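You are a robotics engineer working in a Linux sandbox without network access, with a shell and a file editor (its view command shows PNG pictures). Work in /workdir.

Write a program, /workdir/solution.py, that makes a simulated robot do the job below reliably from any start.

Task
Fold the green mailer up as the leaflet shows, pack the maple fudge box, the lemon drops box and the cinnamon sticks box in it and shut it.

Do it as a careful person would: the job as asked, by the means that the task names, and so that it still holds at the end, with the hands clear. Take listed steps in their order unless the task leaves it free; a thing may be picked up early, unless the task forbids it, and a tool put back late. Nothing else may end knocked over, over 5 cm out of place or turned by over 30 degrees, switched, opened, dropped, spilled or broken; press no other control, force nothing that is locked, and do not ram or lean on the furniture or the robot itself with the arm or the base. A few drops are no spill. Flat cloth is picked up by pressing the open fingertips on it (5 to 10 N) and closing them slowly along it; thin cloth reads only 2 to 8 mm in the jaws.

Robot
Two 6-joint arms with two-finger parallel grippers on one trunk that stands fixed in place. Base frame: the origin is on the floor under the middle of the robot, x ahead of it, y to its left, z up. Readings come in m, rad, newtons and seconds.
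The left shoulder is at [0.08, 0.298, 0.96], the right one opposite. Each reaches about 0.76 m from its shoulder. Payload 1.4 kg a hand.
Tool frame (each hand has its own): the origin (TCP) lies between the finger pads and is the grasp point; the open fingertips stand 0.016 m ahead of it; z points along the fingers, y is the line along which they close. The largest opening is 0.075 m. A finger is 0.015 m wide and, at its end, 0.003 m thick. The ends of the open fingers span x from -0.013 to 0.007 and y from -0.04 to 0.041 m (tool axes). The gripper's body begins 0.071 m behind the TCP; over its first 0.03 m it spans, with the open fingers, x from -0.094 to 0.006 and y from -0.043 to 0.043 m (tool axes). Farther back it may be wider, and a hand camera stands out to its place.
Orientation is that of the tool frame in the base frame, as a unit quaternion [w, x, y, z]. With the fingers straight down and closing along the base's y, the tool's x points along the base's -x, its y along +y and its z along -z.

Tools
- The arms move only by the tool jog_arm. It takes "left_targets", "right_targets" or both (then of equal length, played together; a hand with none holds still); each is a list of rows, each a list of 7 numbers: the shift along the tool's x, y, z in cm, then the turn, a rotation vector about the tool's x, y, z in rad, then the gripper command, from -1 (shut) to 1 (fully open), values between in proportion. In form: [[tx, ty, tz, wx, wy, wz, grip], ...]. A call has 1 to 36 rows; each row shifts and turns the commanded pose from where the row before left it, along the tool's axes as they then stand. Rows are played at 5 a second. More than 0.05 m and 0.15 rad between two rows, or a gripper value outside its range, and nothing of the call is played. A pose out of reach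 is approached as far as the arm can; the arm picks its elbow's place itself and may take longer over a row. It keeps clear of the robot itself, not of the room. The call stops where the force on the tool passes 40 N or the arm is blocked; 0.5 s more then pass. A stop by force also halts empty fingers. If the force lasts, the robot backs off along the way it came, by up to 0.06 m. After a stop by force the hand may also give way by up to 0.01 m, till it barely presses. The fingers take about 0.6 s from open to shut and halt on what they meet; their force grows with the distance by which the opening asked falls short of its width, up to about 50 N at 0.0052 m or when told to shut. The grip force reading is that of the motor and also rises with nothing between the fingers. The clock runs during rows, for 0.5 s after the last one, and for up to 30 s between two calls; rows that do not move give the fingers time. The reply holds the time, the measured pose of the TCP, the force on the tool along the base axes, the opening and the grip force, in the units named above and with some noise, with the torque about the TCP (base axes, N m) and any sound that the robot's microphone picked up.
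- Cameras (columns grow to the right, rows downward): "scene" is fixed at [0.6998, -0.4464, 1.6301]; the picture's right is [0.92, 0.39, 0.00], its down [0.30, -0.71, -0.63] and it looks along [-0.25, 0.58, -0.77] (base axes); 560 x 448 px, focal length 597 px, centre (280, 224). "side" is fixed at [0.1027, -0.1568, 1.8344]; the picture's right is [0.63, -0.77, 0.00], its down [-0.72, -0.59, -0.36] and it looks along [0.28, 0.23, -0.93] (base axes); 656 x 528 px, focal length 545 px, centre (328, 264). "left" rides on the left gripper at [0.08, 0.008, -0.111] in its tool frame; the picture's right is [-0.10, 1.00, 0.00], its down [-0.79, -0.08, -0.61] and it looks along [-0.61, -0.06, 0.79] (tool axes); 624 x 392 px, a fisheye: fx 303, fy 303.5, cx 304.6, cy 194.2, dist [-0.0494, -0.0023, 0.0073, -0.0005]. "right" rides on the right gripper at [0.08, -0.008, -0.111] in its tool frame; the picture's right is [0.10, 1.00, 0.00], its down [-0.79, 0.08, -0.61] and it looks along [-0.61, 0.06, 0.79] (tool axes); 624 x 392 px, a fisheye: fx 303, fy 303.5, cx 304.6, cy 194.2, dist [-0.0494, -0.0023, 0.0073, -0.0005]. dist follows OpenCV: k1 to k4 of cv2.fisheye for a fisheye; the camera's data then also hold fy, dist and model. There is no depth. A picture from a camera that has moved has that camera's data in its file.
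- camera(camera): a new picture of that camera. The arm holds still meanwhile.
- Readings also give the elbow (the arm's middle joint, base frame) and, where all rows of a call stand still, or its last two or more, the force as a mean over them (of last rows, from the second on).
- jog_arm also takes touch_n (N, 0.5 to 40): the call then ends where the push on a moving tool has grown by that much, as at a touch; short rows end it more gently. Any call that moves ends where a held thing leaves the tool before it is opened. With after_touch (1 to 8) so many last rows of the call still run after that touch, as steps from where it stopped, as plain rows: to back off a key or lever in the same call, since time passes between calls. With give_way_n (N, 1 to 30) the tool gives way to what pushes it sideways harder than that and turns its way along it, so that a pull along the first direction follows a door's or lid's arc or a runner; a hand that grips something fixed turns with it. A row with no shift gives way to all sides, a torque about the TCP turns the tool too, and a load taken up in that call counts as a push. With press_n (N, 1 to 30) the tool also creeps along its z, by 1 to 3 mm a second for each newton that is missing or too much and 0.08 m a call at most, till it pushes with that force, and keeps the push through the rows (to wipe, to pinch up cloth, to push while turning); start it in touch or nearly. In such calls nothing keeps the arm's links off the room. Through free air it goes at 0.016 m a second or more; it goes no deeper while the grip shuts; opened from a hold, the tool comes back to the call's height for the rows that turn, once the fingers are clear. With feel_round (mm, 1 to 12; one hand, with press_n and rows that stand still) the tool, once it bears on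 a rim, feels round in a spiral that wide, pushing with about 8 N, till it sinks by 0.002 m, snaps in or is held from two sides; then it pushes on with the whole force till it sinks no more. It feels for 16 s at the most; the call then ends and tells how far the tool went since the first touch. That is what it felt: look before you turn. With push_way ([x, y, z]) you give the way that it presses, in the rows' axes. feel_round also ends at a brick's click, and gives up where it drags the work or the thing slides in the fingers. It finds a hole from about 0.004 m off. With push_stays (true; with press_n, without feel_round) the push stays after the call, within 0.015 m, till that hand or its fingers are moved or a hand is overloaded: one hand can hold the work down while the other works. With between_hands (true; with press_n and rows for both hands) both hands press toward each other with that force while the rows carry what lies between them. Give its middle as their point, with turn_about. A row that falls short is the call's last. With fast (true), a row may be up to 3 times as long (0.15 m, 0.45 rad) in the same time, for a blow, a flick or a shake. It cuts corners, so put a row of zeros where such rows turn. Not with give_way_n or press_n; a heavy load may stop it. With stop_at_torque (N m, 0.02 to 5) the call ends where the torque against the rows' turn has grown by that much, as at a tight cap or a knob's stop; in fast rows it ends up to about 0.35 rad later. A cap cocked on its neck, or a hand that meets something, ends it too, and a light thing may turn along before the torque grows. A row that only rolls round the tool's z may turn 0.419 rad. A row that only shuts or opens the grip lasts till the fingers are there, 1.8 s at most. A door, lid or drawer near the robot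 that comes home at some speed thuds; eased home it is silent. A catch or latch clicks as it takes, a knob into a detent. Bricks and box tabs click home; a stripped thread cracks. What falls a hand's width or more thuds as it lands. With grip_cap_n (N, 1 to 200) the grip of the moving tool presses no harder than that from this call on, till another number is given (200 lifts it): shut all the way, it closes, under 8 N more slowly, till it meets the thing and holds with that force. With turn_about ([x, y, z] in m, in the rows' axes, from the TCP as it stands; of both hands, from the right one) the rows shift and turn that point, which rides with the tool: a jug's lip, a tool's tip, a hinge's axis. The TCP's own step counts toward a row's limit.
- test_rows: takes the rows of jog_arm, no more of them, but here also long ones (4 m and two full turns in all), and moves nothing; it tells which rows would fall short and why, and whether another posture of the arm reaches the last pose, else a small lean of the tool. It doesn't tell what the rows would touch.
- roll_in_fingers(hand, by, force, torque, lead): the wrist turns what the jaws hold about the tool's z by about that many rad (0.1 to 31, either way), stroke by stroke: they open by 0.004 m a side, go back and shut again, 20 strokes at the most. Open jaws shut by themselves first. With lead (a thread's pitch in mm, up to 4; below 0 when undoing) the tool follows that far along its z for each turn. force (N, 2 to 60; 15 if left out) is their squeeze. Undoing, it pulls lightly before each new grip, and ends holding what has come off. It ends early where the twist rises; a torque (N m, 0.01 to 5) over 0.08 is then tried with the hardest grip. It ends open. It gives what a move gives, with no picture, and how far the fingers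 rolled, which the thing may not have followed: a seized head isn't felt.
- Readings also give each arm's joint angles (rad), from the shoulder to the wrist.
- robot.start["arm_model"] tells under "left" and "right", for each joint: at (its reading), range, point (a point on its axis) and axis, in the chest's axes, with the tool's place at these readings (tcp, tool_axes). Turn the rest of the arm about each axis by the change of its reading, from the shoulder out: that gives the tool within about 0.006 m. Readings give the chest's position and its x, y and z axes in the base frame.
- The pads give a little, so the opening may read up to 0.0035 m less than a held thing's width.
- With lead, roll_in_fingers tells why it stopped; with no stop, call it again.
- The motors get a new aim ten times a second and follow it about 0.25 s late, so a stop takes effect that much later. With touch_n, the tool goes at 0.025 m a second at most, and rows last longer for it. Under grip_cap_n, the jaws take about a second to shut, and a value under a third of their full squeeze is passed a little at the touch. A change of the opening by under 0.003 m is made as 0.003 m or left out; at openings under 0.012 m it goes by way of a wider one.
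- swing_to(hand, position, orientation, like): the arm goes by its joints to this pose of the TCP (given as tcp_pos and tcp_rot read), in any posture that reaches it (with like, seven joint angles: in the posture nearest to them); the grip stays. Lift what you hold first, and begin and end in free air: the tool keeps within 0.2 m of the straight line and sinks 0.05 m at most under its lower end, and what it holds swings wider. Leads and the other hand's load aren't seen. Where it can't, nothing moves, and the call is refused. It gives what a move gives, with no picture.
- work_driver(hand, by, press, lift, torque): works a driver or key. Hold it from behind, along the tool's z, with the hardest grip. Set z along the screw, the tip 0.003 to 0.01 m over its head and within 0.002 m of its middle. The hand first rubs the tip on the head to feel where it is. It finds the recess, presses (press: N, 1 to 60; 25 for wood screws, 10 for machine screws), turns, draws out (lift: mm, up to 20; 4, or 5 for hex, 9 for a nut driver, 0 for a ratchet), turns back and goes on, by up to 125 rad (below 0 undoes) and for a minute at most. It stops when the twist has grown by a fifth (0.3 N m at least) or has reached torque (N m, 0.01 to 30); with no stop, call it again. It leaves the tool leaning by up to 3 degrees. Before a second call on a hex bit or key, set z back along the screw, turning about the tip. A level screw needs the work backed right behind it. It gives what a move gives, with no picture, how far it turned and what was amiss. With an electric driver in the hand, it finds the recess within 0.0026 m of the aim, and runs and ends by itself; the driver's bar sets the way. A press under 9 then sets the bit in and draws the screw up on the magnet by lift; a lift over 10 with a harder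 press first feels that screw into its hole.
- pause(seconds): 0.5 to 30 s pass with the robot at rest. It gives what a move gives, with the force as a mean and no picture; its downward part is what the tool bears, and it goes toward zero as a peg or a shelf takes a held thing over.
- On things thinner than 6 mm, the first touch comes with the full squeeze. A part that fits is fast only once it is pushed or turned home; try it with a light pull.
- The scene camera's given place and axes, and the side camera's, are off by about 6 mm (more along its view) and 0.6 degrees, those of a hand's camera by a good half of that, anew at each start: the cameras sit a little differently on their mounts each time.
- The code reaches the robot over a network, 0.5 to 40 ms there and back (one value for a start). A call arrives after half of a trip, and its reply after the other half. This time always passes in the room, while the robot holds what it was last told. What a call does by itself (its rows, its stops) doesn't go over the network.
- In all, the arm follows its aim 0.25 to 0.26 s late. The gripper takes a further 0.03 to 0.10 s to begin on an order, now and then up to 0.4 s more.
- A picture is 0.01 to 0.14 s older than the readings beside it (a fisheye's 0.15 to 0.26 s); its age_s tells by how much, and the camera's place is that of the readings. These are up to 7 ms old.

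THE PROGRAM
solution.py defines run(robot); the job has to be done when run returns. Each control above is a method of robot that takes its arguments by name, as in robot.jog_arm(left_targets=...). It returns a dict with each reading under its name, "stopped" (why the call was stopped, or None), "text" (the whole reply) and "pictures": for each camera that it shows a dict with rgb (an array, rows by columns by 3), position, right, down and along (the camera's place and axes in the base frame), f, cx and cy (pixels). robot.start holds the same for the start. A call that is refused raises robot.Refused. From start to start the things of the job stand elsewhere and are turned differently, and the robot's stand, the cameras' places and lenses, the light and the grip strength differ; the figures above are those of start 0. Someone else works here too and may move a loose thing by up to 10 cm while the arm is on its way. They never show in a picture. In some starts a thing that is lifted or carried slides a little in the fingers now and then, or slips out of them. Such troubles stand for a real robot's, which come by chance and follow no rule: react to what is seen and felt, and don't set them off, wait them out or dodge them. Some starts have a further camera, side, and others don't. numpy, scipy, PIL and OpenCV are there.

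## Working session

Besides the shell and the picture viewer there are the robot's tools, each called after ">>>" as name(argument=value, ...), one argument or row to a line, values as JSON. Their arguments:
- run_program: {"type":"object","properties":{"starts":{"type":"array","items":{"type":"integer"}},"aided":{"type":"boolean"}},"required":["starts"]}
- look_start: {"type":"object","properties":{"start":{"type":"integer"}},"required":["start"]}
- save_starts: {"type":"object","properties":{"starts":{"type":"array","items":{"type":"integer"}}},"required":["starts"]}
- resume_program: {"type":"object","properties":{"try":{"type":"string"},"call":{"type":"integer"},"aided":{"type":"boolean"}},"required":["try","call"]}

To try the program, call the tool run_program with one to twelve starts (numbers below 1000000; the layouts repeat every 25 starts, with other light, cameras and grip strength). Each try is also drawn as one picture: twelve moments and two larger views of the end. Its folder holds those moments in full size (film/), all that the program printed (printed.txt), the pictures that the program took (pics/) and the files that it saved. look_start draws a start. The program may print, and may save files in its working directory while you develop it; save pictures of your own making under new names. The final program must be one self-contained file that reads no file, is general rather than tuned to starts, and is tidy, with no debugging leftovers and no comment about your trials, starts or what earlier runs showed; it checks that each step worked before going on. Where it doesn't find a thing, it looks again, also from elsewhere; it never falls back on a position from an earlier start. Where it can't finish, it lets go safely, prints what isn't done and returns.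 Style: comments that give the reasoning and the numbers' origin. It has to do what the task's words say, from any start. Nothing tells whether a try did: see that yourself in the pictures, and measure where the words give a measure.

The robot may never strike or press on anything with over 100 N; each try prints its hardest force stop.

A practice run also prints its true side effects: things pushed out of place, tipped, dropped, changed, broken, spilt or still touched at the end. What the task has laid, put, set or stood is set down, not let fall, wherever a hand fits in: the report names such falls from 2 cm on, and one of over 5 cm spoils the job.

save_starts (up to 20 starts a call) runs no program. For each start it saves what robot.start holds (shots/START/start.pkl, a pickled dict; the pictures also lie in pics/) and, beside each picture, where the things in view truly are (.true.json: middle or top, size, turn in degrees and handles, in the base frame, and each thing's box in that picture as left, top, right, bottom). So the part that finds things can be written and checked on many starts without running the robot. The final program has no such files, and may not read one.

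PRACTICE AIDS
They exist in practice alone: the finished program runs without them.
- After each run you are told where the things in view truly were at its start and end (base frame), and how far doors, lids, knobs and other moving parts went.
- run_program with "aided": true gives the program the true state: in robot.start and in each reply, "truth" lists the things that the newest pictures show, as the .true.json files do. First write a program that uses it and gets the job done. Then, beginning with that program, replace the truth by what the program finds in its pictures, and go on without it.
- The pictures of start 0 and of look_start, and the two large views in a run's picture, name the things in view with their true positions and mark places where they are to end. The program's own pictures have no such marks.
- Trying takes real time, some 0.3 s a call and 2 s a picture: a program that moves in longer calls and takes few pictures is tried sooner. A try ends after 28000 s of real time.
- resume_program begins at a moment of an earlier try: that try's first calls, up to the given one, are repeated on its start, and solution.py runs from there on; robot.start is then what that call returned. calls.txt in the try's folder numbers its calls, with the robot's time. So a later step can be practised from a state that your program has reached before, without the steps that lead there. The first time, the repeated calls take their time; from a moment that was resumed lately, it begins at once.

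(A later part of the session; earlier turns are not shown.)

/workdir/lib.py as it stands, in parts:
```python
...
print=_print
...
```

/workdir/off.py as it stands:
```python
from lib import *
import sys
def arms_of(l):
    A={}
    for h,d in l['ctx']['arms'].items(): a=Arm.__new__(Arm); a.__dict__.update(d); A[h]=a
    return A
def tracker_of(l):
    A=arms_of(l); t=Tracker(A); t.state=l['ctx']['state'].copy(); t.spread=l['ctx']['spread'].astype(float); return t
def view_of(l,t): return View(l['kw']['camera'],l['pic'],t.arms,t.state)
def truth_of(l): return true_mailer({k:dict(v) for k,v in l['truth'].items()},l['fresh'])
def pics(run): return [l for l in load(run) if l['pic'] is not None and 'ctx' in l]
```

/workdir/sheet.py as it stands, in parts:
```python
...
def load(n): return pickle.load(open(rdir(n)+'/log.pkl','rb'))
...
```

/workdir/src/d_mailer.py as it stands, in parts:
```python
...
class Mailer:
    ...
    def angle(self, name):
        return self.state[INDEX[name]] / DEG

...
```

```bash
cd /workdir && cat src/b_move.py
```

```text
# ------------------------------------------------------------------ motion
# Each joint stops short of its aim by a dead band (friction over stiffness), so the
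# aim is led by that much in the way the joint moves. A wanted push F is asked for as
# the joint deflection J'F / stiffness, which presses without dragging the tip along.
DEAD_BAND = np.array([7.5, 4, 9.6, 11.5, 12, 11.4]) / 1000    # measured by moving to and fro; it grows
DEAD_BAND_RISE = np.array([0, 53, 20, 66, 200, 0]) / 1000    # by this for each metre of the hand's lever on a joint
PLAY = np.array([2, 0, 0, 6, 6, 9]) / 1000    # a link trails its motor by this much more
SAG = np.array([0, 0.002, 0.005, 0, 0, 0])
STIFFNESS = np.array([80, 80, 80, 10, 10, 10.])
TRIM = np.array([3, 4, 3, 1.8, 1.5, 1.0]) / STIFFNESS    # torques for about 8 N at the fingertips
FULL_OPEN = 0.075
NO_FORCE = np.zeros(6)    # force, and torque about the TCP


def between(a, b, step, angle, least=1):
    """Poses after a, up to b, along the straight line."""
    w = turn_of(a[1].T @ b[1])
    n = int(max(least, np.ceil(np.linalg.norm(b[0] - a[0]) / step), np.ceil(np.linalg.norm(w) / angle)))
    return [(a[0] + (b[0] - a[0]) * k / n, a[1] @ turn(w * k / n)) for k in range(1, n + 1)]


def most_press(hand, q):
    """The hardest downward push at a posture: an arm that is 0.1 m short of its aim counts as blocked."""
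    J = jacobian(hand, q)[:3]
    return 0.075 / np.linalg.norm(J @ (J[2] / STIFFNESS))


def camera_pose(picture):
    axes = np.array([picture[k] for k in ('right', 'down', 'along')]).T
    return np.array(picture['position']), Rotation.from_matrix(axes).as_matrix()


class Arm:
    """What one arm was last told, and what it was meant to do by that."""

    def __init__(self, hand, reading):
        self.hand, self.opening = hand, FULL_OPEN
        self.lost = False    # a row fell short, so the robot's commanded pose may not be the one sent
        self.carried = None    # points of the box in its jaws, in tool axes
        self.error = np.zeros(6)    # true joint angles less those read
        self.read(reading)
        self.restart()
        if hand in reading.get('pictures', ()):
            (p, R), (eye, axes) = self.pose_read, camera_pose(reading['pictures'][hand])
            self.seat = R.T @ (eye - p), R.T @ axes    # of the hand's camera

    def read(self, reading):
        w, x, y, z = reading[self.hand + '_tcp_rot']
        self.pose_read = (np.array(reading[self.hand + '_tcp_pos']), Rotation.from_quat([x, y, z, w]).as_matrix())
        self.q_read = inverse(self.hand, *self.pose_read)
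        self.width = reading[self.hand + '_grip_width']
        self.load = np.array(reading[self.hand + '_contact_force'])

    def restart(self):
        """At the start and after a stop, the robot counts rows from where the tool stands."""
        self.sent, self.aim = self.pose_read, self.q_read
        self.lead, self.trim, self.force = np.zeros(6), np.zeros(6), NO_FORCE
        self.wanted = self.pose()

    def slack(self):
        return PLAY * self.lead

    def joints(self):
        return self.q_read + self.error - self.slack()

    def pose(self):
        return forward(self.hand, self.joints())[:2]

    def correct(self, gain=0.8, most=1.0):
        """Adds what the joints fell short by to their aim: called often, this stiffens the arm up to a limit."""
        miss = inverse(self.hand, *self.wanted) - self.joints()
        miss[np.abs(miss) < [0.001, 0.001, 0.0015, 0.003, 0.003, 0.006]] = 0    # under 0.5 mm at the fingertips
        limit = TRIM * [most, most, most, 1, 1, 1]    # a wrist that is asked for more counts as blocked
        self.trim = np.clip(self.trim + gain * miss, -limit, limit)
        self.lead += 0.5 * np.abs(np.sign(miss)) * (np.sign(miss) - self.lead)    # half the way only, so as not to overshoot

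    def rows(self, p, R, opening, force):
        """The jog rows that bring the tool to a true pose, pushing with a force."""
        q = inverse(self.hand, p, R) - self.error
        aim = q + jacobian(self.hand, q).T @ force / STIFFNESS
        _, axes, at, about = forward(self.hand, q)
        band = DEAD_BAND + DEAD_BAND_RISE * np.abs(np.cross(about, at[4] + 0.04 * axes[:, 2] - at)[:, 2])
        self.lead = np.clip(self.lead + 3 * (aim - self.aim) / band, -1, 1)
        self.aim, self.wanted, self.opening, self.force = aim, (p, R), opening, force
        goal = forward(self.hand, np.clip(aim + self.trim + band * self.lead + self.slack() - SAG, Q_LOW, Q_HIGH))[:2]
        rows = []
        for p1, R1 in between(self.sent, goal, 0.049, 0.149):
            p0, R0 = self.sent
            rows.append([*(100 * R0.T @ (p1 - p0)).tolist(), *turn_of(R0.T @ R1).tolist(),
                         float(np.clip(2 * opening / FULL_OPEN - 1, -1, 1))])
            self.sent = p1, R1
        return rows

    def line(self, p=None, R=None, opening=None, force=NO_FORCE, step=0.03, least=1, start=None, evenly=False):
        """Waypoints along a straight line, with the force changing evenly."""
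        p0, R0, open0, f0 = start or (*self.wanted, self.opening, self.force)
        poses = between((p0, R0), (p0 if p is None else p, R0 if R is None else R), step, 0.1, least)
        opening = open0 if opening is None else opening
        shares = np.arange(1, len(poses) + 1) / len(poses)
        return [(*pose, open0 + (opening - open0) * (k if evenly else 1), f0 + (force - f0) * k) for k, pose in zip(shares, poses)]


class Body:
    def __init__(self, robot):
        self.robot, self.reply, self.clicks = robot, robot.start, 0
        self.arms = {hand: Arm(hand, robot.start) for hand in HANDS}

    def call(self, control, **arguments):
        self.reply = getattr(self.robot, control)(**arguments)
        self.clicks += str(self.reply.get('heard')).count('click')
        for arm in self.arms.values():
            arm.read(self.reply)
        return self.reply

    def wait(self, seconds):
        self.call('pause', seconds=seconds)

    def play(self, paths, **options):
        """Plays waypoints of one or both hands; the shorter list waits at its end."""
        n = max(map(len, paths.values()))
        rows = {hand: [] for hand in paths}
        for k in range(n):
            new = {hand: self.arms[hand].rows(*path[min(k, len(path) - 1)]) for hand, path in paths.items()}
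            for hand, r in new.items():
                rows[hand] += r + [[0.0] * 6 + r[-1][6:]] * (max(map(len, new.values())) - len(r))
        for k in range(0, max(map(len, rows.values())), 36):
            self.call('jog_arm', **{hand + '_targets': r[k:k + 36] for hand, r in rows.items()}, **options)
            for hand in paths:
                self.arms[hand].lost |= any(key.startswith(hand + ' hand out of reach') for key in self.reply)
                for key in self.reply:
                    if key.startswith(hand + ' hand out of reach'): print(key[:10], key[58:], self.reply[key])
            for hand in paths:
                a = self.arms[hand]; e = np.linalg.norm(a.sent[0] - a.pose_read[0]); dq = inverse(hand, *a.sent) - a.q_read
                if k + 36 >= len(rows[hand]) and (e > 0.075 or self.reply['stopped']): print('  lag', hand, round(e * 1000), dq.round(2))
            if self.reply['stopped']:
                print('Stopped:', self.reply['stopped'][:70])
                self.resume([hand for hand in HANDS if hand not in paths])
                return False
            if any(self.arms[hand].lost for hand in paths):
                for hand in paths:
                    if self.arms[hand].lost:
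                        self.recover(hand)
                return False
        return True

    def resume(self, resting):
        """A stop takes the push off both arms; a resting hand that held the mailer down presses again."""
        pushes = {hand: (*arm.wanted, arm.opening, arm.force) for hand, arm in self.arms.items() if hand in resting and arm.force.any()}
        for arm in self.arms.values():
            arm.restart()
        for hand, push in pushes.items():
            any(self.move(hand, *push, least=3) for _ in range(3))

    def recover(self, hand):
        """Makes the commanded pose a known one again, by swinging to where the tool is."""
        arm = self.arms[hand]
        try:
            self.call('swing_to', hand=hand, position=self.reply[hand + '_tcp_pos'], orientation=self.reply[hand + '_tcp_rot'],
                      like=self.reply[hand + '_joint angles'])
        except self.robot.Refused as e:
            print('refused', e)
            return
        arm.restart()
        arm.lost = False

    def move(self, hand, p=None, R=None, opening=None, force=NO_FORCE, step=0.03, least=1, **options):
        return self.play({hand: self.arms[hand].line(p, R, opening, np.asarray(force, float), step, least)}, **options)

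    def picture(self, camera):
        return self.robot.camera(camera=camera)['pictures'][camera]
```

```bash
cd /workdir && awk '/--- back swing /{p=1} p' runs/060_start23/notes.txt | grep -v "CKPT" | cut -c1-150 | awk '/arc:/{n++; if(!(s)) next} /--- outer L/{s=1} {print}' | head -90
```

```text
--- back swing right 0
   look 303 right 1  [-5 0 6] [1 -5 -1] innerL:7>0
  306 grip: off [-2 0 -1] w 2.2 F [3 -6 0] Ft [4 -9 1] back=9 innerL=5 wingR=36 moved [-5 -2 1]
  338 peak7: off [0 -9 4] rot [-1 1 3] w 2.2 F [7 -6 16] Ft [-4 -2 -11] back~119 lid=-10 outerL=-2 moved [-3 -12 -2]
right hand  row 1 (row 1: the arm can't take that pose from this posture; short by 0.0 m and 0.07 rad)
   346 see0 241/290 ?? ['back 63'] [0 -4 -1] innerL:5>-0 | back=64 lid=1 innerL=5 wingR=-4
   349 see1 345/408 ?? ['back 64'] [-1 -4 -1] innerL:5>0 | 
   352 see2 326/391 ?? ['back 64'] [-1 -4 -1] innerL:5>-0 | 
   look 357 right 1  [-2 2 1] [-1 -4 -1] 
  lag right 112 [-0.01 0.12 0.07 0.07 -0.25 0.02]
  361 hold: off [3 -1 -6] w 69.6 F [-3 -1 24] outerL~0 topL~-2 innerL~12 topR=-6 innerR=6 moved [-4 0 1]
--- back swing_over left 8
   look 364 left 1  [1 -2 0] [0 -4 -1] innerR:6>0
  366 grip: off [3 -9 -3] rot [-3 -1 0] w 2.2 F [-2 -1 5] back=48 lid=41 wingL=2 outerR=-3 moved [-3 7 -1]
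  392 peak7: off [-1 0 -5] w 2.2 F [5 1 4] Ft [-5 -4 3] back~158 lid=-64 beL=-64 beR=-64 innerR=5 moved [-3 4 0]
   399 see0 346/411 ?? ['back 90'] [1 -2 -1] beL:-36>-17 beR:-36>-18 innerR:6>0 | back~89 lid=-30 beL=-36 beR=-36 outerR=-3 innerR=6
   402 see1 338/406 ?? ['back 89'] [0 -2 -1] beL:-35>-19 beR:-35>-18 innerR:6>0 | 
   405 see2 355/423 ?? ['back 89'] [1 -2 -1] innerR:6>0 | 
--- front push_over left 11
   look 408 left 1  [-1 2 4] [1 -2 -1] innerR:6>0
  437 peak7: off [0 2 -3] F [3 -2 3] Ft [-3 -1 -7] front=160 feL=-70 feR=-70 moved [-2 1 1]
   444 see0 307/391 ['front 95'] [0 -3 -1] beR:-35>-40 innerR:4>0 | front=95 feL=-39 feR=-39
--- back ear L push left -7
   look 448 left 1  [-2 3 -1] [0 -4 -1] beR:-35>-40 innerR:4>0
  475 peak3: off [0 0 -1] w 25.9 F [1 0 -3] Ft [1 -2 5] back=77 moved [-2 -1 1]
   482 see0 379/447 ['back ear L 86'] [0 -2 -1] innerR:5>0 | beL=85
--- front ear L push left 2
   look 486 left 1  [-2 2 2] [1 -2 -1] innerR:5>0
  510 peak3: off [2 0 -2] F [-1 3 -2] Ft [3 -7 2] front=81 feL=147 moved [-2 -1 1]
   517 see0 463/517 ['front ear L 88'] [0 -2 -1] innerR:5>0 | feL=87
--- back nudge left 11
   look 520 left 1  [-2 0 -1] [0 -2 -1] innerR:5>0
  528 nudged: off [1 7 4] F [-3 8 1] Ft [5 -14 -4]  moved [-2 0 1]
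   533 see0 346/411 ?? ['back 90'] [0 -2 -1] innerR:5>0 | back~90 lid=-30 wingL=1
   537 see1 407/474 ?? ['back 90'] [0 -2 -1] innerR:5>0 | 
   540 see2 418/490 ['back 90'] [0 -2 -1] innerR:5>0 | 
--- front nudge left 11
   look 543 left 1  [0 2 2] [1 -3 -1] innerR:5>0
  547 nudged: off [0 -5 -1] F [-1 -5 1]  moved [-2 -1 1]
   552 see0 349/439 ['front 92'] [0 -3 -1] innerR:5>0 | 
--- outer L roll_strip left 11
   look 555 left 1  [-2 0 -1] [1 -4 -1] innerR:5>0
table 0.0024
  561 arc: off [-4 0 1] F [-7 3 -2] Ft [6 -4 2] innerL=14 moved [-3 -2 1]
  562 arc: off [-9 4 0] F [-6 3 -3] Ft [8 -5 2] topL=2 innerL=21 moved [-4 -1 1]
  564 arc: off [-2 0 1] F [-6 2 -2] Ft [9 -5 2] outerL=3 topL=7 innerL=33 moved [-3 -2 1]
  566 arc: off [3 0 2] F [-6 2 -1] Ft [8 -5 1] outerL=8 outerR=1 TILT2 moved [-3 -2 1]
  569 arc: off [-1 0 3] F [-7 2 -1] Ft [10 -5 -1] outerL=11 topL=10 innerL=38 outerR=4 topR=-3 innerR=7 TILT7 moved [-2 -2 1]
  572 arc: off [0 2 3] w 35.2 F [-4 4 0] Ft [8 -7 -1] back~88 outerL=54 topL=5 innerL=25 TILT7 moved [-2 -2 1]
  574 arc: off [4 -5 4] w 74.7 F [-3 5 1] Ft [5 -5 -2] feL=90 beL=89 outerL=88 innerL=24 innerR=5 TILT3 moved [-3 -2 1]
  576 arc: off [-4 -1 2] w 74.7 F [-3 5 1] Ft [4 -3 -2] outerL=90 topL=11 innerL=37 outerR=0 moved [-3 -2 1]
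  577 arc: off [-4 -1 2] w 74.7 F [-1 0 4] Ft [5 -4 -2] topL=21 innerL=50 moved [-3 -2 1]
  579 arc: off [-1 2 4] w 74.7 F [-3 0 4] Ft [4 -3 -3] topL=42 moved [-3 -2 1]
  581 arc: off [5 4 3] w 75.1 F [2 0 5] Ft [3 -6 -2] topL=65 moved [-3 -2 1]
  582 arc: off [4 3 3] w 61.1 F [-1 0 5] Ft [2 -6 -2] outerL=87 topL=79 innerL=52 moved [-3 -2 1]
  583 arc: off [8 3 3] w 48.5 F [2 0 4] Ft [0 -6 -1] innerL=63 outerR=-2 moved [-3 -2 1]
  584 arc: off [9 2 3] w 35.9 F [4 1 2] Ft [-1 -6 -1] outerL=88 topL=78 innerL=79 moved [-3 -2 1]
  lag left 11 [0 -0.02 0 0.03 0.06 0.01]
Stopped: stopped in row 2 (left hand): the held thing left the tool; the comman
  lag right 118 [0.01 0.13 0.08 0.07 -0.27 -0.03]
Stopped: stopped in row 2 (left hand): the held thing left the tool; the comman
  lag right 118 [0.02 0.13 0.08 0.07 -0.27 -0.03]
Stopped: stopped in row 2 (left hand): the held thing left the tool; the comman
  lag right 109 [0.01 0.12 0.07 0.06 -0.26 -0.03]
  588 arc: off [-1 1 2] w 9.2 F [0 0 -1] back~87 topL=69 innerL=111 outerR=0 moved [-3 -2 1]
While folding the outer L: the hand was held up.
   594 see0 491/616 ['outer L 52'] [1 -4 -1] innerL:64>73 beR:-35>-3 innerR:4>0 | feL=88 beL=85 outerL=51 topL=42 innerL=64
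--- outer L roll_strip left 11
   look 597 left 1  [-3 1 0] [1 -4 -1] innerL:64>73 beR:-35>-3
table 0.0006
  602 arc: off [0 -2 -1] F [-6 3 -3]  moved [-4 -1 1]
  603 arc: off [-1 2 1] F [-6 3 -2] Ft [5 -3 1]  moved [-4 -1 1]
  605 arc: off [0 1 1] F [-6 3 -2] Ft [4 -2 1]  moved [-4 -1 1]
  607 arc: off [4 -2 1] F [-3 1 -2] Ft [7 -4 2]  moved [-4 -1 1]
  610 arc: off [-1 -2 1] F [-5 4 -1] Ft [9 -5 -1]  moved [-4 -1 1]
  613 arc: off [-1 2 -1] w 34.8 F [-4 3 -1] Ft [4 -3 -1]  moved [-4 -1 1]
  615 arc: off [2 0 2] w 75.1 F [-3 4 0] Ft [3 -3 -2]  moved [-4 -1 1]
  617 arc: off [2 4 1] w 75.1 F [-2 4 0]  moved [-4 -1 1]
  618 arc: off [-5 -2 0] w 75.1 F [-1 0 2] Ft [2 -3 -2]  moved [-4 -1 1]
  620 arc: off [-2 0 0] w 75.1 F [-2 0 3]  moved [-4 -1 1]
  622 arc: off [-9 0 2] w 75.1 F [-2 -2 8] Ft [1 0 -6] beL=82 outerL=40 topL=54 innerL=67 outerR=-2 moved [-4 -1 1]
  623 arc: off [-25 1 2] rot [0 6 1] w 62.2 F [-7 -3 12] Ft [4 2 -8] outerL=31 topL=66 innerL=59 outerR=-3 innerR=6 moved [-4 -1 1]
  624 arc: off [-26 1 4] rot [0 6 2] w 49.2 F [-4 -3 14] Ft [6 2 -11] front~90 back~88 feL=84 outerL=27 topL=77 innerL=49 outerR=-7 innerR=9 TILT2 mov
  625 arc: off [-16 2 4] rot [0 4 0] w 38.5 F [-6 -3 17] Ft [8 3 -13] feL=80 beL=84 outerL=24 topL=128 innerL=-5 outerR=-22 topR=-1 innerR=17 TILT7
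  626 arc: off [7 6 1] w 30.3 F [-8 -1 10] Ft [7 4 -12] lid~-32 topL=135 innerL=-14 outerR=-74 topR=11 innerR=43 TILT20 moved [32 1 1]
  627 shut: off [7 6 2] w 27.8 F [-6 -2 9] Ft [7 4 -12] front=88 topL=138 innerL=-17 TILT20 moved [33 1 1]
  631 shut: off [-5 5 6] w 2.2 F [-4 -1 5] Ft [1 4 -2] feL=89 beL=89 outerL=9 topL=111 innerL=40 outerR=0 topR=-6 innerR=5 moved [-6 0 1]
   638 see0 289/478 NO ?? ['outer L 100'] [-1 5 -1] outerL:28>100 innerL:16>90 beR:-35>-5 outerR:-11>-6 innerR:11>3 | front~90 feL=87 beL=85 outerL=28
   643 see1 285/439 NO ?? ['outer L 60'] [2 5 -1] beL:85>90 innerL:16>60 beR:-35>-3 outerR:-11>-1 innerR:11>1 |  TILT3
   648 see2 313/498 NO ?? ['outer L 51'] [2 4 -1] feL:87>93 beL:85>91 outerL:28>51 innerL:16>62 beR:-35>-3 outerR:-11>-1 innerR:11>0 |  TILT3
```

```bash
cd /workdir && awk '/--- outer L/{p=1} p' runs/060_start17/notes.txt | grep -v "CKPT" | cut -c1-150 | awk '/--- back ear R/{s=0} /--- outer/{s=1} /arc:/{if(!(s)) next} {print}' | head -120
```

```text
--- outer L roll_strip left 11
   look 432 left 1  [-4 -1 -1] [-9 10 1] beR:-40>-35 innerR:5>0
table 0.0023
  441 arc: off [-5 0 2] F [-6 2 -3] Ft [6 -3 2] innerL=14 moved [10 10 -1]
  442 arc: off [-8 4 2] F [-8 2 -1] Ft [3 -1 1] topL=3 innerL=22 moved [10 10 -1]
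  444 arc: off [-1 2 2] F [-6 4 -3] Ft [3 -1 1] topL=8 innerL=34 moved [10 10 -1]
  446 arc: off [6 -1 3] F [-6 2 -1] Ft [4 -2 2] outerL=8 outerR=1 TILT2 moved [10 10 -1]
  449 arc: off [-2 0 2] F [-6 3 -2] Ft [7 -3 0] outerL=13 topL=11 innerL=37 outerR=5 TILT7 moved [11 10 -1]
  452 arc: off [1 2 2] w 34.7 F [-4 3 0] Ft [3 -2 1] front~90 back~90 feL=87 outerL=59 topL=7 innerL=29 outerR=2 TILT2 moved [10 10 -1]
  454 arc: off [2 -2 2] w 74.7 F [-3 3 1] Ft [3 -4 0] feL=89 beL=89 outerL=88 innerL=26 outerR=0 moved [10 10 -1]
  456 arc: off [-6 -2 2] w 74.7 F [-3 4 2] Ft [3 -2 0] outerL=90 topL=13 innerL=38 moved [10 10 -1]
  457 arc: off [-7 -2 1] w 74.7 F [-3 -1 4] Ft [3 -1 0] topL=29 innerL=43 moved [10 10 -1]
  459 arc: off [0 0 3] w 74.7 F [-2 0 4] topL=54 innerL=41 moved [10 10 -1]
  461 arc: off [6 3 4] w 74.7 F [1 1 4] topL=73 moved [10 10 -1]
  462 arc: off [6 2 3] w 60.8 F [-1 0 3] Ft [1 -4 0] topL=86 moved [10 10 -1]
  463 arc: off [6 3 2] w 48.0 F [2 0 4] Ft [0 -3 1] outerL=89 topL=93 innerL=50 outerR=-1 moved [10 10 -1]
  464 arc: off [8 3 2] w 36.6 F [5 -3 2] Ft [0 -3 2] topL=98 innerL=58 moved [10 10 -1]
  465 arc: off [1 4 5] w 16.7 F [-1 1 -2] topL=83 innerL=84 outerR=2 moved [10 10 -1]
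  466 shut: off [1 3 5] w 16.1 F [-1 -1 1] innerL=86 TILT2 moved [10 10 -1]
  470 shut: off [0 0 4] w 13.6 F [-1 1 2] topL=74 innerL=98 TILT2 moved [10 10 -1]
  474 shut: off [0 2 4] w 11.8 F [-2 4 0] Ft [1 -4 2] topL=71 innerL=104 TILT2 moved [10 10 -1]
  478 shut: off [-2 2 3] w 8.7 F [-1 3 -3] Ft [1 -3 2] innerL=108 outerR=-2 moved [10 10 -1]
  lag left 47 [-0.01 0.15 0.06 -0.24 -0.09 0.06]
Stopped: stopped in row 1 (left hand): the force on the tool passed its limit a
  lag right 122 [0 0.1 0.06 0.24 0.03 0.03]
Stopped: stopped in row 4 (right hand): the arm was blocked; the commanded pose
  lag right 123 [0 0.1 0.06 0.24 0.03 0.03]
Stopped: stopped in row 4 (right hand): the arm was blocked; the commanded pose
  lag right 122 [0 0.1 0.06 0.24 0.03 0.03]
Stopped: stopped in row 4 (right hand): the arm was blocked; the commanded pose
  490 down27 clicks 0: off [-4 0 -5] w 8.7 F [-1 -1 0] topL=73 outerR=0 moved [10 10 -1]
  494 shut: off [-4 3 4] w 8.7 F [-1 2 0] topL=76 innerL=105 moved [10 9 -1]
  lag left 47 [0 0.14 0.06 -0.17 -0.08 0.02]
Stopped: stopped in row 1 (left hand): the force on the tool passed its limit a
  500 down18 clicks 0: off [-3 2 2] w 8.7 F [0 -2 6] topL=79 innerL=101 moved [10 10 -1]
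   510 see0 358/479 ['outer L 89'] [-10 11 1] innerL:100>78 beR:-40>-32 | 
relocate [0.372 0.197] -86 ['left']
   look 514 left 1  [1 1 2] [-10 12 1] beR:-40>-32
  521 hold: off [0 0 -1] w 2.5 F [1 -2 5] Ft [-2 -4 4] topR=-2 innerR=11 moved [12 12 -1]
  522 slid: off [0 3 0] w 2.5 F [-3 -4 1] Ft [-2 -3 4] front=88 moved [29 14 7]
   529 see0 295/392 [] [-9 12 1]  | front=89
   look 533 left 1  [0 1 1] [-9 12 1] 
  KEY 539 heard click, click
  540 hold: off [0 1 0] w 8.7 F [-1 1 9] Ft [0 -8 5] lid=-32 moved [12 7 -1]
--- back ear R push right 2
   look 543 right 1  [1 2 2] [-7 12 2] 
  570 peak3: off [-2 2 2] w 25.1 F [0 0 0]  moved [12 6 -2]
   577 see0 232/299 ['back ear R 94'] [-9 11 1]  | beR=93
--- front ear R push right 4
   look 581 right 1  [-1 1 1] [-9 11 1] 
  604 peak3: off [1 -3 1] F [1 2 -2] Ft [3 -6 0] feR=151 moved [11 8 -1]
   611 see0 405/494 ['front ear R 90'] [-9 12 1]  | feR=90
--- outer R roll_strip right 11
   look 614 right 1  [1 2 3] [-8 12 1] 
  620 arc: off [7 3 -4] F [5 -4 5] Ft [-3 -1 0] innerR=9 moved [13 8 -1]
  621 arc: off [16 3 -11] rot [0 -3 -2] F [7 -1 -4] Ft [-5 -2 1] outerL=90 moved [11 8 -1]
  623 arc: off [-9 -4 1] F [0 0 -3] Ft [-2 -4 -1] topL=81 innerL=99 outerR=2 topR=7 innerR=32 moved [4 7 -1]
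  625 arc: off [-10 -4 5] F [1 0 -3] Ft [2 -5 1] outerR=14 innerR=30 moved [4 7 -1]
  628 arc: off [2 -1 -2] F [3 -1 -3] outerR=19 topR=11 innerR=39 moved [4 7 -1]
  631 arc: off [-2 0 1] w 35.0 F [4 -6 0] outerR=38 topR=14 innerR=55 moved [4 7 -1]
  633 arc: off [-3 2 4] w 74.4 F [7 -4 0] outerR=59 innerR=68 moved [4 7 -2]
  635 arc: off [5 2 -1] w 74.4 F [8 -5 0] Ft [-3 1 1] outerR=63 innerR=82 moved [4 7 -1]
  636 arc: off [10 1 -2] w 74.4 F [10 -6 0] Ft [4 -4 -2] topR=13 innerR=97 moved [4 7 -1]
  638 arc: off [-1 1 3] w 74.4 F [4 -2 3] Ft [8 -7 -4] outerR=76 innerR=102 moved [4 7 -1]
  640 arc: off [-5 1 14] w 74.1 F [-2 1 14] Ft [15 -12 -9] beR=100 outerR=79 topR=9 innerR=110 moved [4 7 -1]
  641 arc: off [-17 0 21] rot [1 4 0] w 60.5 F [2 -2 12] Ft [9 -6 -10] beR=111 outerR=84 moved [4 7 -1]
  642 arc: off [-29 3 23] rot [2 6 1] w 48.0 F [-7 0 11] Ft [7 -3 -10] beR=109 outerR=87 innerR=115 moved [4 7 -1]
  643 arc: off [-17 3 6] rot [1 4 0] w 38.4 F [-4 -1 4] Ft [2 1 -8] beR=90 outerR=90 topR=18 innerR=138 moved [7 7 -1]
  644 arc: off [-3 6 -5] w 13.0 F [3 -4 7] Ft [6 -2 -7] topR=47 innerR=126 moved [11 8 -1]
  645 shut: off [0 5 -6] w 8.4 F [0 -1 3] Ft [6 -2 -7] topR=57 innerR=122 moved [11 8 -1]
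  lag right 76 [0 0.1 0.07 0.03 0.03 0]
  lag right 84 [0 0.11 0.07 0.01 0.03 0]
  lag right 93 [0 0.13 0.08 -0.01 0.04 0]
  lag right 102 [0 0.15 0.08 -0.03 0.05 0]
  654 down27 clicks 0: off [2 2 -11] w 8.4 F [0 0 26] Ft [11 -6 -19] topR=59 innerR=121 moved [11 8 -1]
  658 shut: off [-3 0 1] w 8.4 F [6 -5 1] Ft [5 -3 0]  moved [11 8 -1]
  lag right 83 [-0.02 0.14 0.06 -0.14 -0.04 -0.01]
  lag right 87 [-0.02 0.14 0.06 -0.12 -0.02 -0.02]
Stopped: stopped in row 1 (right hand): the force on the tool passed its limit 
  668 down27 clicks 0: off [-4 7 -15] w 9.0 F [0 1 2] topR=65 innerR=115 moved [10 9 -1]
  672 shut: off [-2 1 1] w 8.4 F [-2 2 3] Ft [5 -3 0] topR=57 innerR=122 moved [13 10 0]
  lag right 82 [-0.01 0.15 0.06 -0.15 -0.04 -0.02]
  lag right 93 [-0.02 0.16 0.06 -0.18 -0.04 -0.02]
  681 down27 clicks 0: off [1 -2 -7] w 8.4 F [4 -6 31] Ft [5 -1 -21] topR=59 innerR=120 moved [13 10 0]
  lag right 12 [0.01 0.03 -0.01 0.03 0 -0.02]
Stopped: stopped in row 2 (right hand): the held thing left the tool; the comma
  lag left 25 [0.01 0.04 0.02 0.03 -0.01 -0.03]
Stopped: stopped in row 2 (right hand): the held thing left the tool; the comma
  687 shut: off [1 1 2] w 8.4 F [-2 3 2]  moved [14 8 0]
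  lag right 87 [0.01 0.16 0.05 -0.17 0 -0.03]
  lag right 93 [0 0.17 0.06 -0.2 0.01 -0.04]
  696 down27 clicks 0: off [2 0 -6] w 8.4 F [6 -6 31] Ft [5 -3 -22]  moved [14 8 0]
  lag right 42 [-0.01 -0.07 -0.04 0.14 0.01 0.01]
Stopped: stopped in row 2 (right hand): the force on the tool passed its limit 
  703 shut: off [1 -3 0] w 8.1 F [5 -3 -3] Ft [4 -3 1] topR=58 innerR=122 moved [15 6 -1]
  lag right 81 [-0.01 0.15 0.05 -0.24 -0.06 -0.02]
  712 down27 clicks 0: off [2 -4 -6] w 8.4 F [2 -6 29] Ft [-1 3 -21] topR=59 moved [15 6 -1]
   722 see0 275/360 ['outer R 50'] [-8 13 1]  | outerR=52 topR=36 innerR=72
--- outer R roll_strip right 12
   look 725 right 1 NO MATCH [0 0 0] [-8 13 1] 
   look 727 right 3  [0 3 3] [-8 13 1] 
  734 arc: off [-2 -1 1] F [1 -2 2] Ft [-3 -3 -5]  moved [13 7 -1]
  735 arc: off [-2 -1 -2] F [1 -1 -3] Ft [-2 -3 -3]  moved [13 7 -1]
  737 arc: off [0 1 0] F [2 1 -4] Ft [-1 -4 -3]  moved [13 7 -1]
  739 arc: off [-1 1 1] F [1 -1 -3] Ft [-1 -5 -3]  moved [13 7 -1]
  742 arc: off [-1 1 0] F [1 -2 -2] Ft [2 -7 -3]  moved [13 7 -1]
  745 arc: off [2 -2 -3] w 35.3 F [4 -5 0] Ft [3 -5 -2]  moved [13 7 -1]
  747 arc: off [-5 0 -1] w 74.4 F [6 -5 0] Ft [11 -11 -3]  moved [13 7 -1]
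  749 arc: off [-3 5 0] w 74.4 F [7 -7 -1] Ft [27 -24 -9]  moved [13 7 -1]
  750 arc: off [6 -2 -3] w 74.4 F [7 -6 -2] Ft [45 -39 -13]  moved [13 7 -1]
  752 arc: off [2 2 1] w 74.7 F [3 -2 2] Ft [30 -26 -8] innerR=74 moved [13 7 -1]
  754 arc: off [13 -2 3] rot [0 -3 1] w 75.0 F [0 5 4] Ft [20 -19 -7] feR=87 outerR=36 topR=44 innerR=80 moved [13 7 -1]
  755 arc: off [23 -3 8] rot [0 -4 1] w 61.7 F [5 3 10] Ft [12 -13 -8] feR=85 outerR=32 topR=50 innerR=75 moved [12 6 -1]
  756 arc: off [19 -2 12] rot [-1 -4 0] w 50.8 F [-3 6 10] Ft [19 -20 -12] feR=82 outerR=27 topR=75 innerR=51 moved [10 6 -1]
  757 arc: off [8 -2 13] w 40.3 F [-2 3 10] Ft [8 -11 -13] feR=81 outerR=24 topR=144 innerR=-22 moved [10 6 -1]
  758 arc: off [17 -3 10] w 38.7 F [10 0 17] Ft [7 -12 -14]  moved [10 6 -1]
  lag right 78 [0.05 0.1 0.02 -0.25 0.1 -0.1]
  759 shut: off [17 -3 10] w 38.4 F [13 -1 18] Ft [7 -12 -14]  moved [10 6 -1]
  763 shut: off [9 -3 -1] w 21.4 F [8 -7 1] Ft [4 -4 -1] beR=85 outerR=-5 topR=140 innerR=14 moved [11 6 -1]
  767 shut: off [8 -3 -1] w 20.1 F [10 -7 2] Ft [11 -10 -2] feR=83 beR=92 topR=139 innerR=16 moved [11 6 -1]
```

```bash
cd /workdir && for s in 8 0; do awk '/--- outer/{p=1} /CKPT/{p=0} p' runs/060_start$s/notes.txt | grep -v "lag \|look" | sed 's/ Ft \[[^]]*\]//; s/ moved \[[^]]*\]//' | cut -c1-110; done
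```

```text
--- outer L roll_strip left 12
table 0.002
  454 arc: off [-5 3 1] F [-6 5 -2] 
  455 arc: off [-12 4 1] F [-9 3 -2] topL=1 innerL=19
  457 arc: off [0 4 0] F [-8 4 -1] topL=8 innerL=35
  459 arc: off [6 -3 3] F [-4 3 -2] back~91 outerL=9 innerL=33 outerR=1 topR=-4 TILT2
  462 arc: off [-4 -1 1] F [-6 5 -2] outerL=13 topL=10 innerL=37 outerR=4 TILT6
  465 arc: off [1 1 2] w 34.8 F [-5 5 0] front~89 back~88 feL=87 beL=86 outerL=58 topL=8 innerL=31 outerR=1
  467 arc: off [5 0 4] w 74.5 F [-2 6 0] feL=89 beL=89 outerL=87 innerL=29
  469 arc: off [-6 -1 2] w 74.5 F [-2 6 2] outerL=90 topL=12 innerL=38
  470 arc: off [-6 -1 3] w 74.5 F [-3 0 5] topL=25 innerL=45
  472 arc: off [1 0 3] w 74.5 F [-1 1 4] topL=53 innerL=42
  474 arc: off [5 0 3] w 74.5 F [1 0 4] topL=75
  475 arc: off [6 2 2] w 59.7 F [-1 1 4] topL=90
  476 arc: off [8 1 2] w 48.1 F [3 0 3] outerL=89 topL=93 innerL=52 outerR=-2
  477 arc: off [9 2 1] w 36.7 F [4 2 0] topL=98 innerL=60
  478 arc: off [3 3 2] w 18.1 F [0 2 -1] topL=88 innerL=77 outerR=2
  479 shut: off [3 3 3] w 17.8 F [-1 -2 0] topL=87 innerL=79 TILT2
  483 shut: off [2 1 5] w 13.2 F [-1 -2 1] topL=74 innerL=98 TILT2
  487 shut: off [-2 1 3] w 8.6 F [0 -5 -1] topL=72 innerL=108 outerR=-2 innerR=7
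Stopped: stopped in row 1 (left hand): the force on the tool passed its limit a
  497 down27 clicks 0: off [-2 0 -4] w 8.6 F [-1 -2 4] topL=74 outerR=0 innerR=4
  501 shut: off [-2 0 2] w 8.9 F [-2 0 1] topL=76 innerL=105
  KEY 509 heard click, click
Stopped: stopped in row 1 (left hand): the force on the tool passed its limit a
  510 down24 clicks 2: off [-2 -1 -1] w 9.2 F [0 -1 6] topL=80 innerL=100
   517 see0 420/517 ['outer L 88'] [-1 -3 -1] beR:-40>-35 | lid~-33
--- outer R roll_strip right 12
  647 arc: off [2 3 1] F [2 -3 0] innerR=13
  648 arc: off [14 4 -9] F [6 0 -3] 
  650 arc: off [1 6 -1] F [5 2 -2] topR=7 innerR=32
  652 arc: off [-5 -9 -3] F [0 1 -4] outerR=12
  655 arc: off [1 -6 -1] F [1 1 -5] outerR=24 topR=11 innerR=36
  658 arc: off [0 3 3] w 34.8 F [5 -5 1] outerR=53
  660 arc: off [-1 -2 0] w 75.1 F [7 -7 0] outerR=84 topR=7 innerR=28
  662 arc: off [7 -1 0] w 74.8 F [10 -8 0] outerR=90 topR=10 innerR=34
  663 arc: off [7 -1 3] w 74.8 F [9 -7 2] topR=24 innerR=44
  665 arc: off [-1 1 3] w 74.8 F [0 0 4] topR=54 innerR=42
  667 arc: off [-9 2 1] w 75.1 F [-1 1 4] topR=79 innerR=39
  668 arc: off [-8 1 2] w 59.9 F [1 0 4] beR=92 outerR=89 topR=91 innerR=42
  669 arc: off [-9 3 -2] w 48.3 F [-11 8 0] feR=90 beR=90 topR=98 innerR=54
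  670 arc: off [-12 3 -2] w 35.9 F [-11 6 -2] innerR=64
  671 arc: off [-4 2 4] w 17.0 F [8 -6 2] topR=86 innerR=80
  672 shut: off [-5 2 2] w 16.7 F [-4 4 4] topR=84 innerR=82
Stopped: stopped in row 2 (right hand): the held thing left the tool; the comma
  677 shut: off [1 1 -3] w 8.6 F [-5 5 -2] topR=70 innerR=110
  686 down27 clicks 0: off [2 0 -11] w 9.2 F [-1 3 18] outerR=90 topR=72 innerR=108
  690 shut: off [1 -2 -1] w 8.6 F [2 -1 0] front=88
  699 down27 clicks 0: off [2 -3 -8] w 8.6 F [1 0 26] topR=74 innerR=106
  703 shut: off [1 -2 1] w 8.6 F [8 -6 0] topR=72 innerR=108
  KEY 711 heard click, click
  711 down24 clicks 2: off [2 -4 -7] w 9.2 F [2 -1 23] topR=81 innerR=100
   718 see0 317/390 ['outer R 90'] [-2 -3 -1]  | lid~-36
--- outer L roll_strip left 10
table 0.0012
  447 arc: off [-3 -1 1] F [-7 3 -3] innerL=14
  448 arc: off [-11 3 1] F [-8 2 -2] topL=2 innerL=21
  450 arc: off [0 0 0] F [-8 2 -3] outerL=5 topL=7 innerL=31
  452 arc: off [3 0 3] F [-7 3 -2] outerL=8 outerR=2 TILT3
  455 arc: off [-3 -1 -1] F [-5 2 -1] outerL=12 topL=10 innerL=39 outerR=4 topR=-2 TILT6
  458 arc: off [2 0 2] w 34.8 F [-6 2 0] front~91 back~88 feL=88 beL=86 outerL=58 topL=8 innerL=31 outerR=1
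  460 arc: off [2 1 2] w 75.0 F [-5 3 1] beL=89 outerL=86 topL=6 innerL=28
  462 arc: off [-4 4 2] w 74.8 F [-3 3 2] feL=90 outerL=90 topL=12 innerL=38
  463 arc: off [-3 4 2] w 74.8 F [-4 -1 5] topL=24 innerL=48
  465 arc: off [-1 3 1] w 74.8 F [-3 0 4] topL=47 innerL=50
  467 arc: off [6 -1 2] w 75.0 F [1 1 5] topL=68
  468 arc: off [3 -1 1] w 60.1 F [-2 0 5] outerL=87 topL=79 innerL=56
  469 arc: off [8 -2 1] w 48.4 F [3 1 4] topL=81 innerL=65 outerR=-1
  470 arc: off [9 -3 -1] w 35.9 F [5 -3 0] outerL=89 innerL=79
  471 arc: off [-1 -1 2] w 9.2 F [-2 5 -1] topL=71 innerL=109 outerR=-3
  472 shut: off [-1 -1 1] w 8.6 F [-1 2 0] 
  KEY 478 heard click, click
  478 down18 clicks 2: off [-2 3 -16] w 9.7 F [1 -5 18] topL=82 innerL=98 outerR=-0
   485 see0 422/527 ['outer L 88'] [-12 -1 0] innerL:98>86 | 
--- outer R roll_strip right 12
  597 arc: off [4 -2 -2] F [1 -4 3] 
  598 arc: off [14 4 -6] F [5 0 -3] innerR=15
  600 arc: off [3 8 -1] F [4 2 -1] topR=7 innerR=31
  602 arc: off [-6 -3 1] F [2 0 -4] outerR=11 topR=8
  605 arc: off [0 -8 -2] F [3 -1 -4] outerR=23 topR=11 innerR=36
  608 arc: off [1 2 0] w 34.5 F [4 -6 0] outerR=53
  610 arc: off [-4 1 1] w 75.0 F [5 -6 0] outerR=87 topR=7 innerR=27
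  612 arc: off [8 1 -1] w 74.8 F [9 -7 1] outerR=90 topR=12 innerR=36
  613 arc: off [10 -1 3] w 74.8 F [9 -7 1] topR=28 innerR=43
  615 arc: off [-4 -2 0] w 74.8 F [1 0 4] topR=63 innerR=39
  617 arc: off [-7 1 2] w 75.0 F [-4 2 2] topR=85 innerR=37
  618 arc: off [-6 -2 4] w 60.3 F [0 1 4] beR=92 outerR=89 topR=94 innerR=40
  619 arc: off [-8 0 -3] w 48.4 F [-8 7 1] beR=90 topR=98 innerR=55
  620 arc: off [-12 0 -3] w 36.3 F [-10 9 -2] innerR=64
  621 arc: off [3 -1 3] w 13.2 F [7 -6 1] topR=71 innerR=104 TILT2
  622 shut: off [5 0 0] w 8.6 F [2 -3 1] back~87 innerL=100 innerR=109
  KEY 631 heard click, click
  631 down27 clicks 2: off [4 0 -14] w 9.7 F [4 -3 22] topL=80 outerR=90 topR=80 innerR=100
   638 see0 243/303 ['outer R 90'] [-12 -1 0]  | back~89
```

```bash
cd /workdir && cat > t20.py <<'E'
from off import *
L=load(sys.argv[1]); h=sys.argv[4]; names=sys.argv[5].split(',') if len(sys.argv)>5 else []
for l in L:
    if int(sys.argv[2])<=l['n']<=int(sys.argv[3]):
        r=l['r']; M=truth_of(l); p=M.axes.T@(np.array(r[h+'_tcp_pos'])-M.origin)*1000
        print(l['n'],l['call'][:3],round(r['clock'],1),p.round(0),'w',round(r[h+'_grip_width']*1000,1),'g',r[h+'_grip_force'],'F',(M.axes.T@r[h+'_contact_force']).round(0),[round(M.angle(n)) for n in names],r.get('heard',''),str(r['stopped'] or '')[:60])
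E
python t20.py 60:8 486 511 left "outer L,top L,inner L"; python t20.py 60:0 471 479 left "outer L,top L,inner L";  python t20.py 60:8 676 712 right "outer R,top R,inner R"
```

```text
486 jog 673.7 [-87 -16 56] w 11.9 g 22.0 F [0 0 -3] [90, 71, 104]  
487 jog 675.4 [-89 -16 56] w 8.6 g 36.4 F [0 -5 -1] [90, 72, 108]  
488 jog 676.3 [-89 -16 56] w 8.6 g 36.4 F [0 -4 -2] [90, 72, 108]  
489 jog 677.2 [-89 -17 51] w 8.6 g 36.5 F [-1 -2 3] [90, 72, 108]  
490 jog 677.9 [-90 -17 49] w 8.6 g 36.6 F [0 1 5] [90, 73, 107]  
491 jog 678.6 [-89 -17 48] w 8.6 g 36.6 F [-1 2 9] [90, 73, 107]  
492 jog 679.3 [-90 -16 48] w 8.6 g 36.4 F [0 2 16] [90, 73, 107]  
493 jog 680.0 [-90 -16 48] w 8.6 g 36.2 F [-1 0 21] [90, 73, 107]  
494 jog 680.7 [-89 -17 47] w 8.6 g 36.7 F [-1 -2 28] [90, 73, 107]  
495 jog 681.6 [-89 -18 44] w 8.6 g 36.2 F [-1 -3 34] [90, 73, 107]  
496 jog 682.8 [-89 -17 48] w 8.6 g 36.9 F [0 -1 5] [90, 74, 106]  stopped in row 1 (left hand): the force on the tool passed i
497 jog 684.1 [-89 -17 49] w 8.6 g 36.8 F [-1 -2 4] [90, 74, 106]  
498 jog 685.6 [-88 -22 40] w 47.8 g 0.1 F [0 -5 0] [90, 74, 105]  
499 jog 686.7 [-98 -22 45] w 35.6 g 0.0 F [1 0 -3] [90, 74, 105]  
500 jog 687.6 [-88 -19 53] w 11.6 g 0.3 F [-1 -1 -3] [90, 75, 104]  
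501 jog 689.4 [-88 -18 54] w 8.9 g 36.6 F [-2 0 1] [90, 76, 105]  
502 jog 690.2 [-88 -18 55] w 8.9 g 36.6 F [-2 1 0] [90, 76, 105]  
503 jog 691.2 [-88 -19 52] w 8.9 g 36.4 F [-2 -2 8] [90, 76, 104]  
504 jog 691.9 [-89 -18 52] w 8.9 g 36.9 F [0 -1 11] [90, 76, 104]  
505 jog 692.6 [-88 -18 52] w 8.9 g 36.0 F [-3 0 17] [90, 76, 104]  
506 jog 693.3 [-89 -18 52] w 8.9 g 36.8 F [-1 -2 22] [90, 76, 104]  
507 jog 694.0 [-88 -18 51] w 8.9 g 36.7 F [-2 -2 30] [90, 76, 104]  
508 jog 694.7 [-88 -20 47] w 8.9 g 37.0 F [-2 -4 37] [90, 76, 104]  
509 jog 695.7 [-89 -18 51] w 9.2 g 13.6 F [0 -1 5] [90, 80, 100] click, click stopped in row 1 (left hand): the force on the tool passed i
510 jog 696.8 [-89 -18 52] w 9.2 g 13.6 F [0 -1 6] [90, 80, 100]  
511 jog 697.7 [-91 -18 52] w 9.2 g 13.7 F [0 1 2] [90, 80, 100]  
471 jog 664.6 [-94 -20 59] w 9.2 g 10.1 F [-2 5 -1] [90, 71, 109]  
472 jog 666.3 [-93 -20 58] w 8.6 g 36.6 F [-1 2 0] [90, 71, 109]  
473 jog 667.3 [-93 -20 58] w 8.6 g 36.3 F [0 2 0] [90, 71, 109]  
474 jog 668.2 [-94 -21 53] w 8.8 g 36.4 F [-1 -2 4] [90, 71, 109]  
475 jog 668.9 [-95 -21 53] w 8.8 g 36.6 F [1 -2 9] [90, 71, 109]  
476 jog 669.6 [-94 -20 52] w 8.8 g 36.1 F [0 -4 16] [90, 71, 109]  
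477 jog 670.4 [-95 -21 52] w 8.8 g 36.4 F [1 -7 24] [90, 71, 109]  
478 jog 671.6 [-93 -17 41] w 9.7 g 14.8 F [1 -5 18] [90, 82, 98] click, click 
479 jog 672.6 [-95 -17 42] w 9.2 g 12.6 F [3 -5 1] [90, 82, 98]  
676 jog 889.9 [73 -18 54] w 10.0 g 3.6 F [-4 5 0] [90, 69, 110]  
677 jog 891.6 [73 -17 56] w 8.6 g 37.6 F [-5 5 -2] [90, 70, 110]  
678 jog 892.5 [73 -17 56] w 8.6 g 37.0 F [-5 6 -2] [90, 70, 110]  
679 jog 893.4 [72 -18 52] w 8.6 g 37.8 F [-2 5 1] [90, 70, 110]  
680 jog 894.1 [73 -17 52] w 8.6 g 37.4 F [-8 10 4] [90, 70, 110]  
681 jog 894.8 [72 -18 51] w 8.6 g 37.2 F [-4 8 7] [90, 70, 110]  
682 jog 895.5 [73 -18 50] w 8.6 g 37.0 F [-4 7 9] [90, 70, 110]  
683 jog 896.2 [72 -18 50] w 8.6 g 37.8 F [-3 6 12] [90, 70, 110]  
684 jog 897.0 [72 -19 49] w 8.6 g 36.8 F [-3 6 14] [90, 70, 110]  
685 jog 897.9 [72 -19 48] w 8.9 g 15.9 F [-2 4 16] [90, 71, 109]  
686 jog 898.6 [72 -19 48] w 9.2 g 17.4 F [-1 3 18] [90, 72, 108]  
687 jog 900.1 [69 -18 50] w 48.3 g 0.1 F [-5 3 -3] [88, 68, 86]  
688 jog 901.0 [74 -19 56] w 36.2 g 0.6 F [-10 9 -1] [89, 67, 92]  
689 jog 901.9 [73 -23 58] w 10.3 g 7.3 F [7 -7 -2] [90, 69, 109]  
690 jog 903.6 [73 -23 58] w 8.6 g 36.2 F [2 -1 0] [90, 73, 107]  
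691 jog 904.5 [73 -23 58] w 8.6 g 36.6 F [3 -2 0] [90, 73, 107]  
692 jog 905.5 [73 -23 55] w 8.6 g 36.9 F [2 -2 3] [90, 74, 106]  
693 jog 906.2 [73 -23 54] w 8.6 g 36.4 F [-2 4 8] [90, 74, 106]  
694 jog 907.0 [73 -22 54] w 8.6 g 36.9 F [-5 6 11] [90, 74, 106]  
695 jog 907.8 [73 -23 53] w 8.6 g 36.9 F [3 -1 10] [90, 74, 106]  
696 jog 908.5 [73 -23 52] w 8.6 g 36.6 F [1 0 14] [90, 74, 106]  
697 jog 909.2 [73 -22 52] w 8.6 g 36.9 F [-2 3 19] [90, 74, 106]  
698 jog 909.9 [73 -23 51] w 8.6 g 36.8 F [4 -5 20] [90, 74, 106]  
699 jog 910.6 [73 -22 50] w 8.6 g 36.9 F [1 0 26] [90, 74, 106]  
700 jog 912.3 [80 -19 46] w 47.8 g 0.0 F [1 0 -2] [90, 69, 109]  
701 jog 913.2 [87 -19 52] w 35.6 g 0.1 F [-9 9 -1] [90, 69, 109]  
702 jog 914.1 [73 -22 60] w 12.2 g 0.1 F [9 -9 -1] [90, 69, 110]  
703 jog 915.8 [73 -24 59] w 8.6 g 36.6 F [8 -7 0] [90, 72, 108]  
704 jog 916.7 [73 -24 59] w 8.6 g 37.5 F [9 -7 0] [90, 72, 108]  
705 jog 918.1 [73 -23 57] w 8.9 g 17.0 F [-2 6 8] [90, 73, 108]  
706 jog 918.8 [73 -23 57] w 8.9 g 16.8 F [-4 6 11] [90, 73, 108]  
707 jog 919.5 [73 -23 57] w 8.9 g 17.1 F [-3 6 12] [90, 73, 108]  
708 jog 920.2 [73 -23 56] w 8.9 g 17.5 F [6 -3 12] [90, 73, 108]  
709 jog 921.0 [73 -23 55] w 8.9 g 16.9 F [3 -2 17] [90, 73, 108]  
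710 jog 921.7 [72 -23 54] w 8.9 g 16.9 F [3 -1 20] [90, 73, 107]  
711 jog 922.9 [72 -23 51] w 9.2 g 15.7 F [2 -1 23] [90, 81, 100] click, click 
712 jog 924.2 [73 -23 57] w 9.2 g 15.4 F [-8 11 0] [90, 81, 100]  
```

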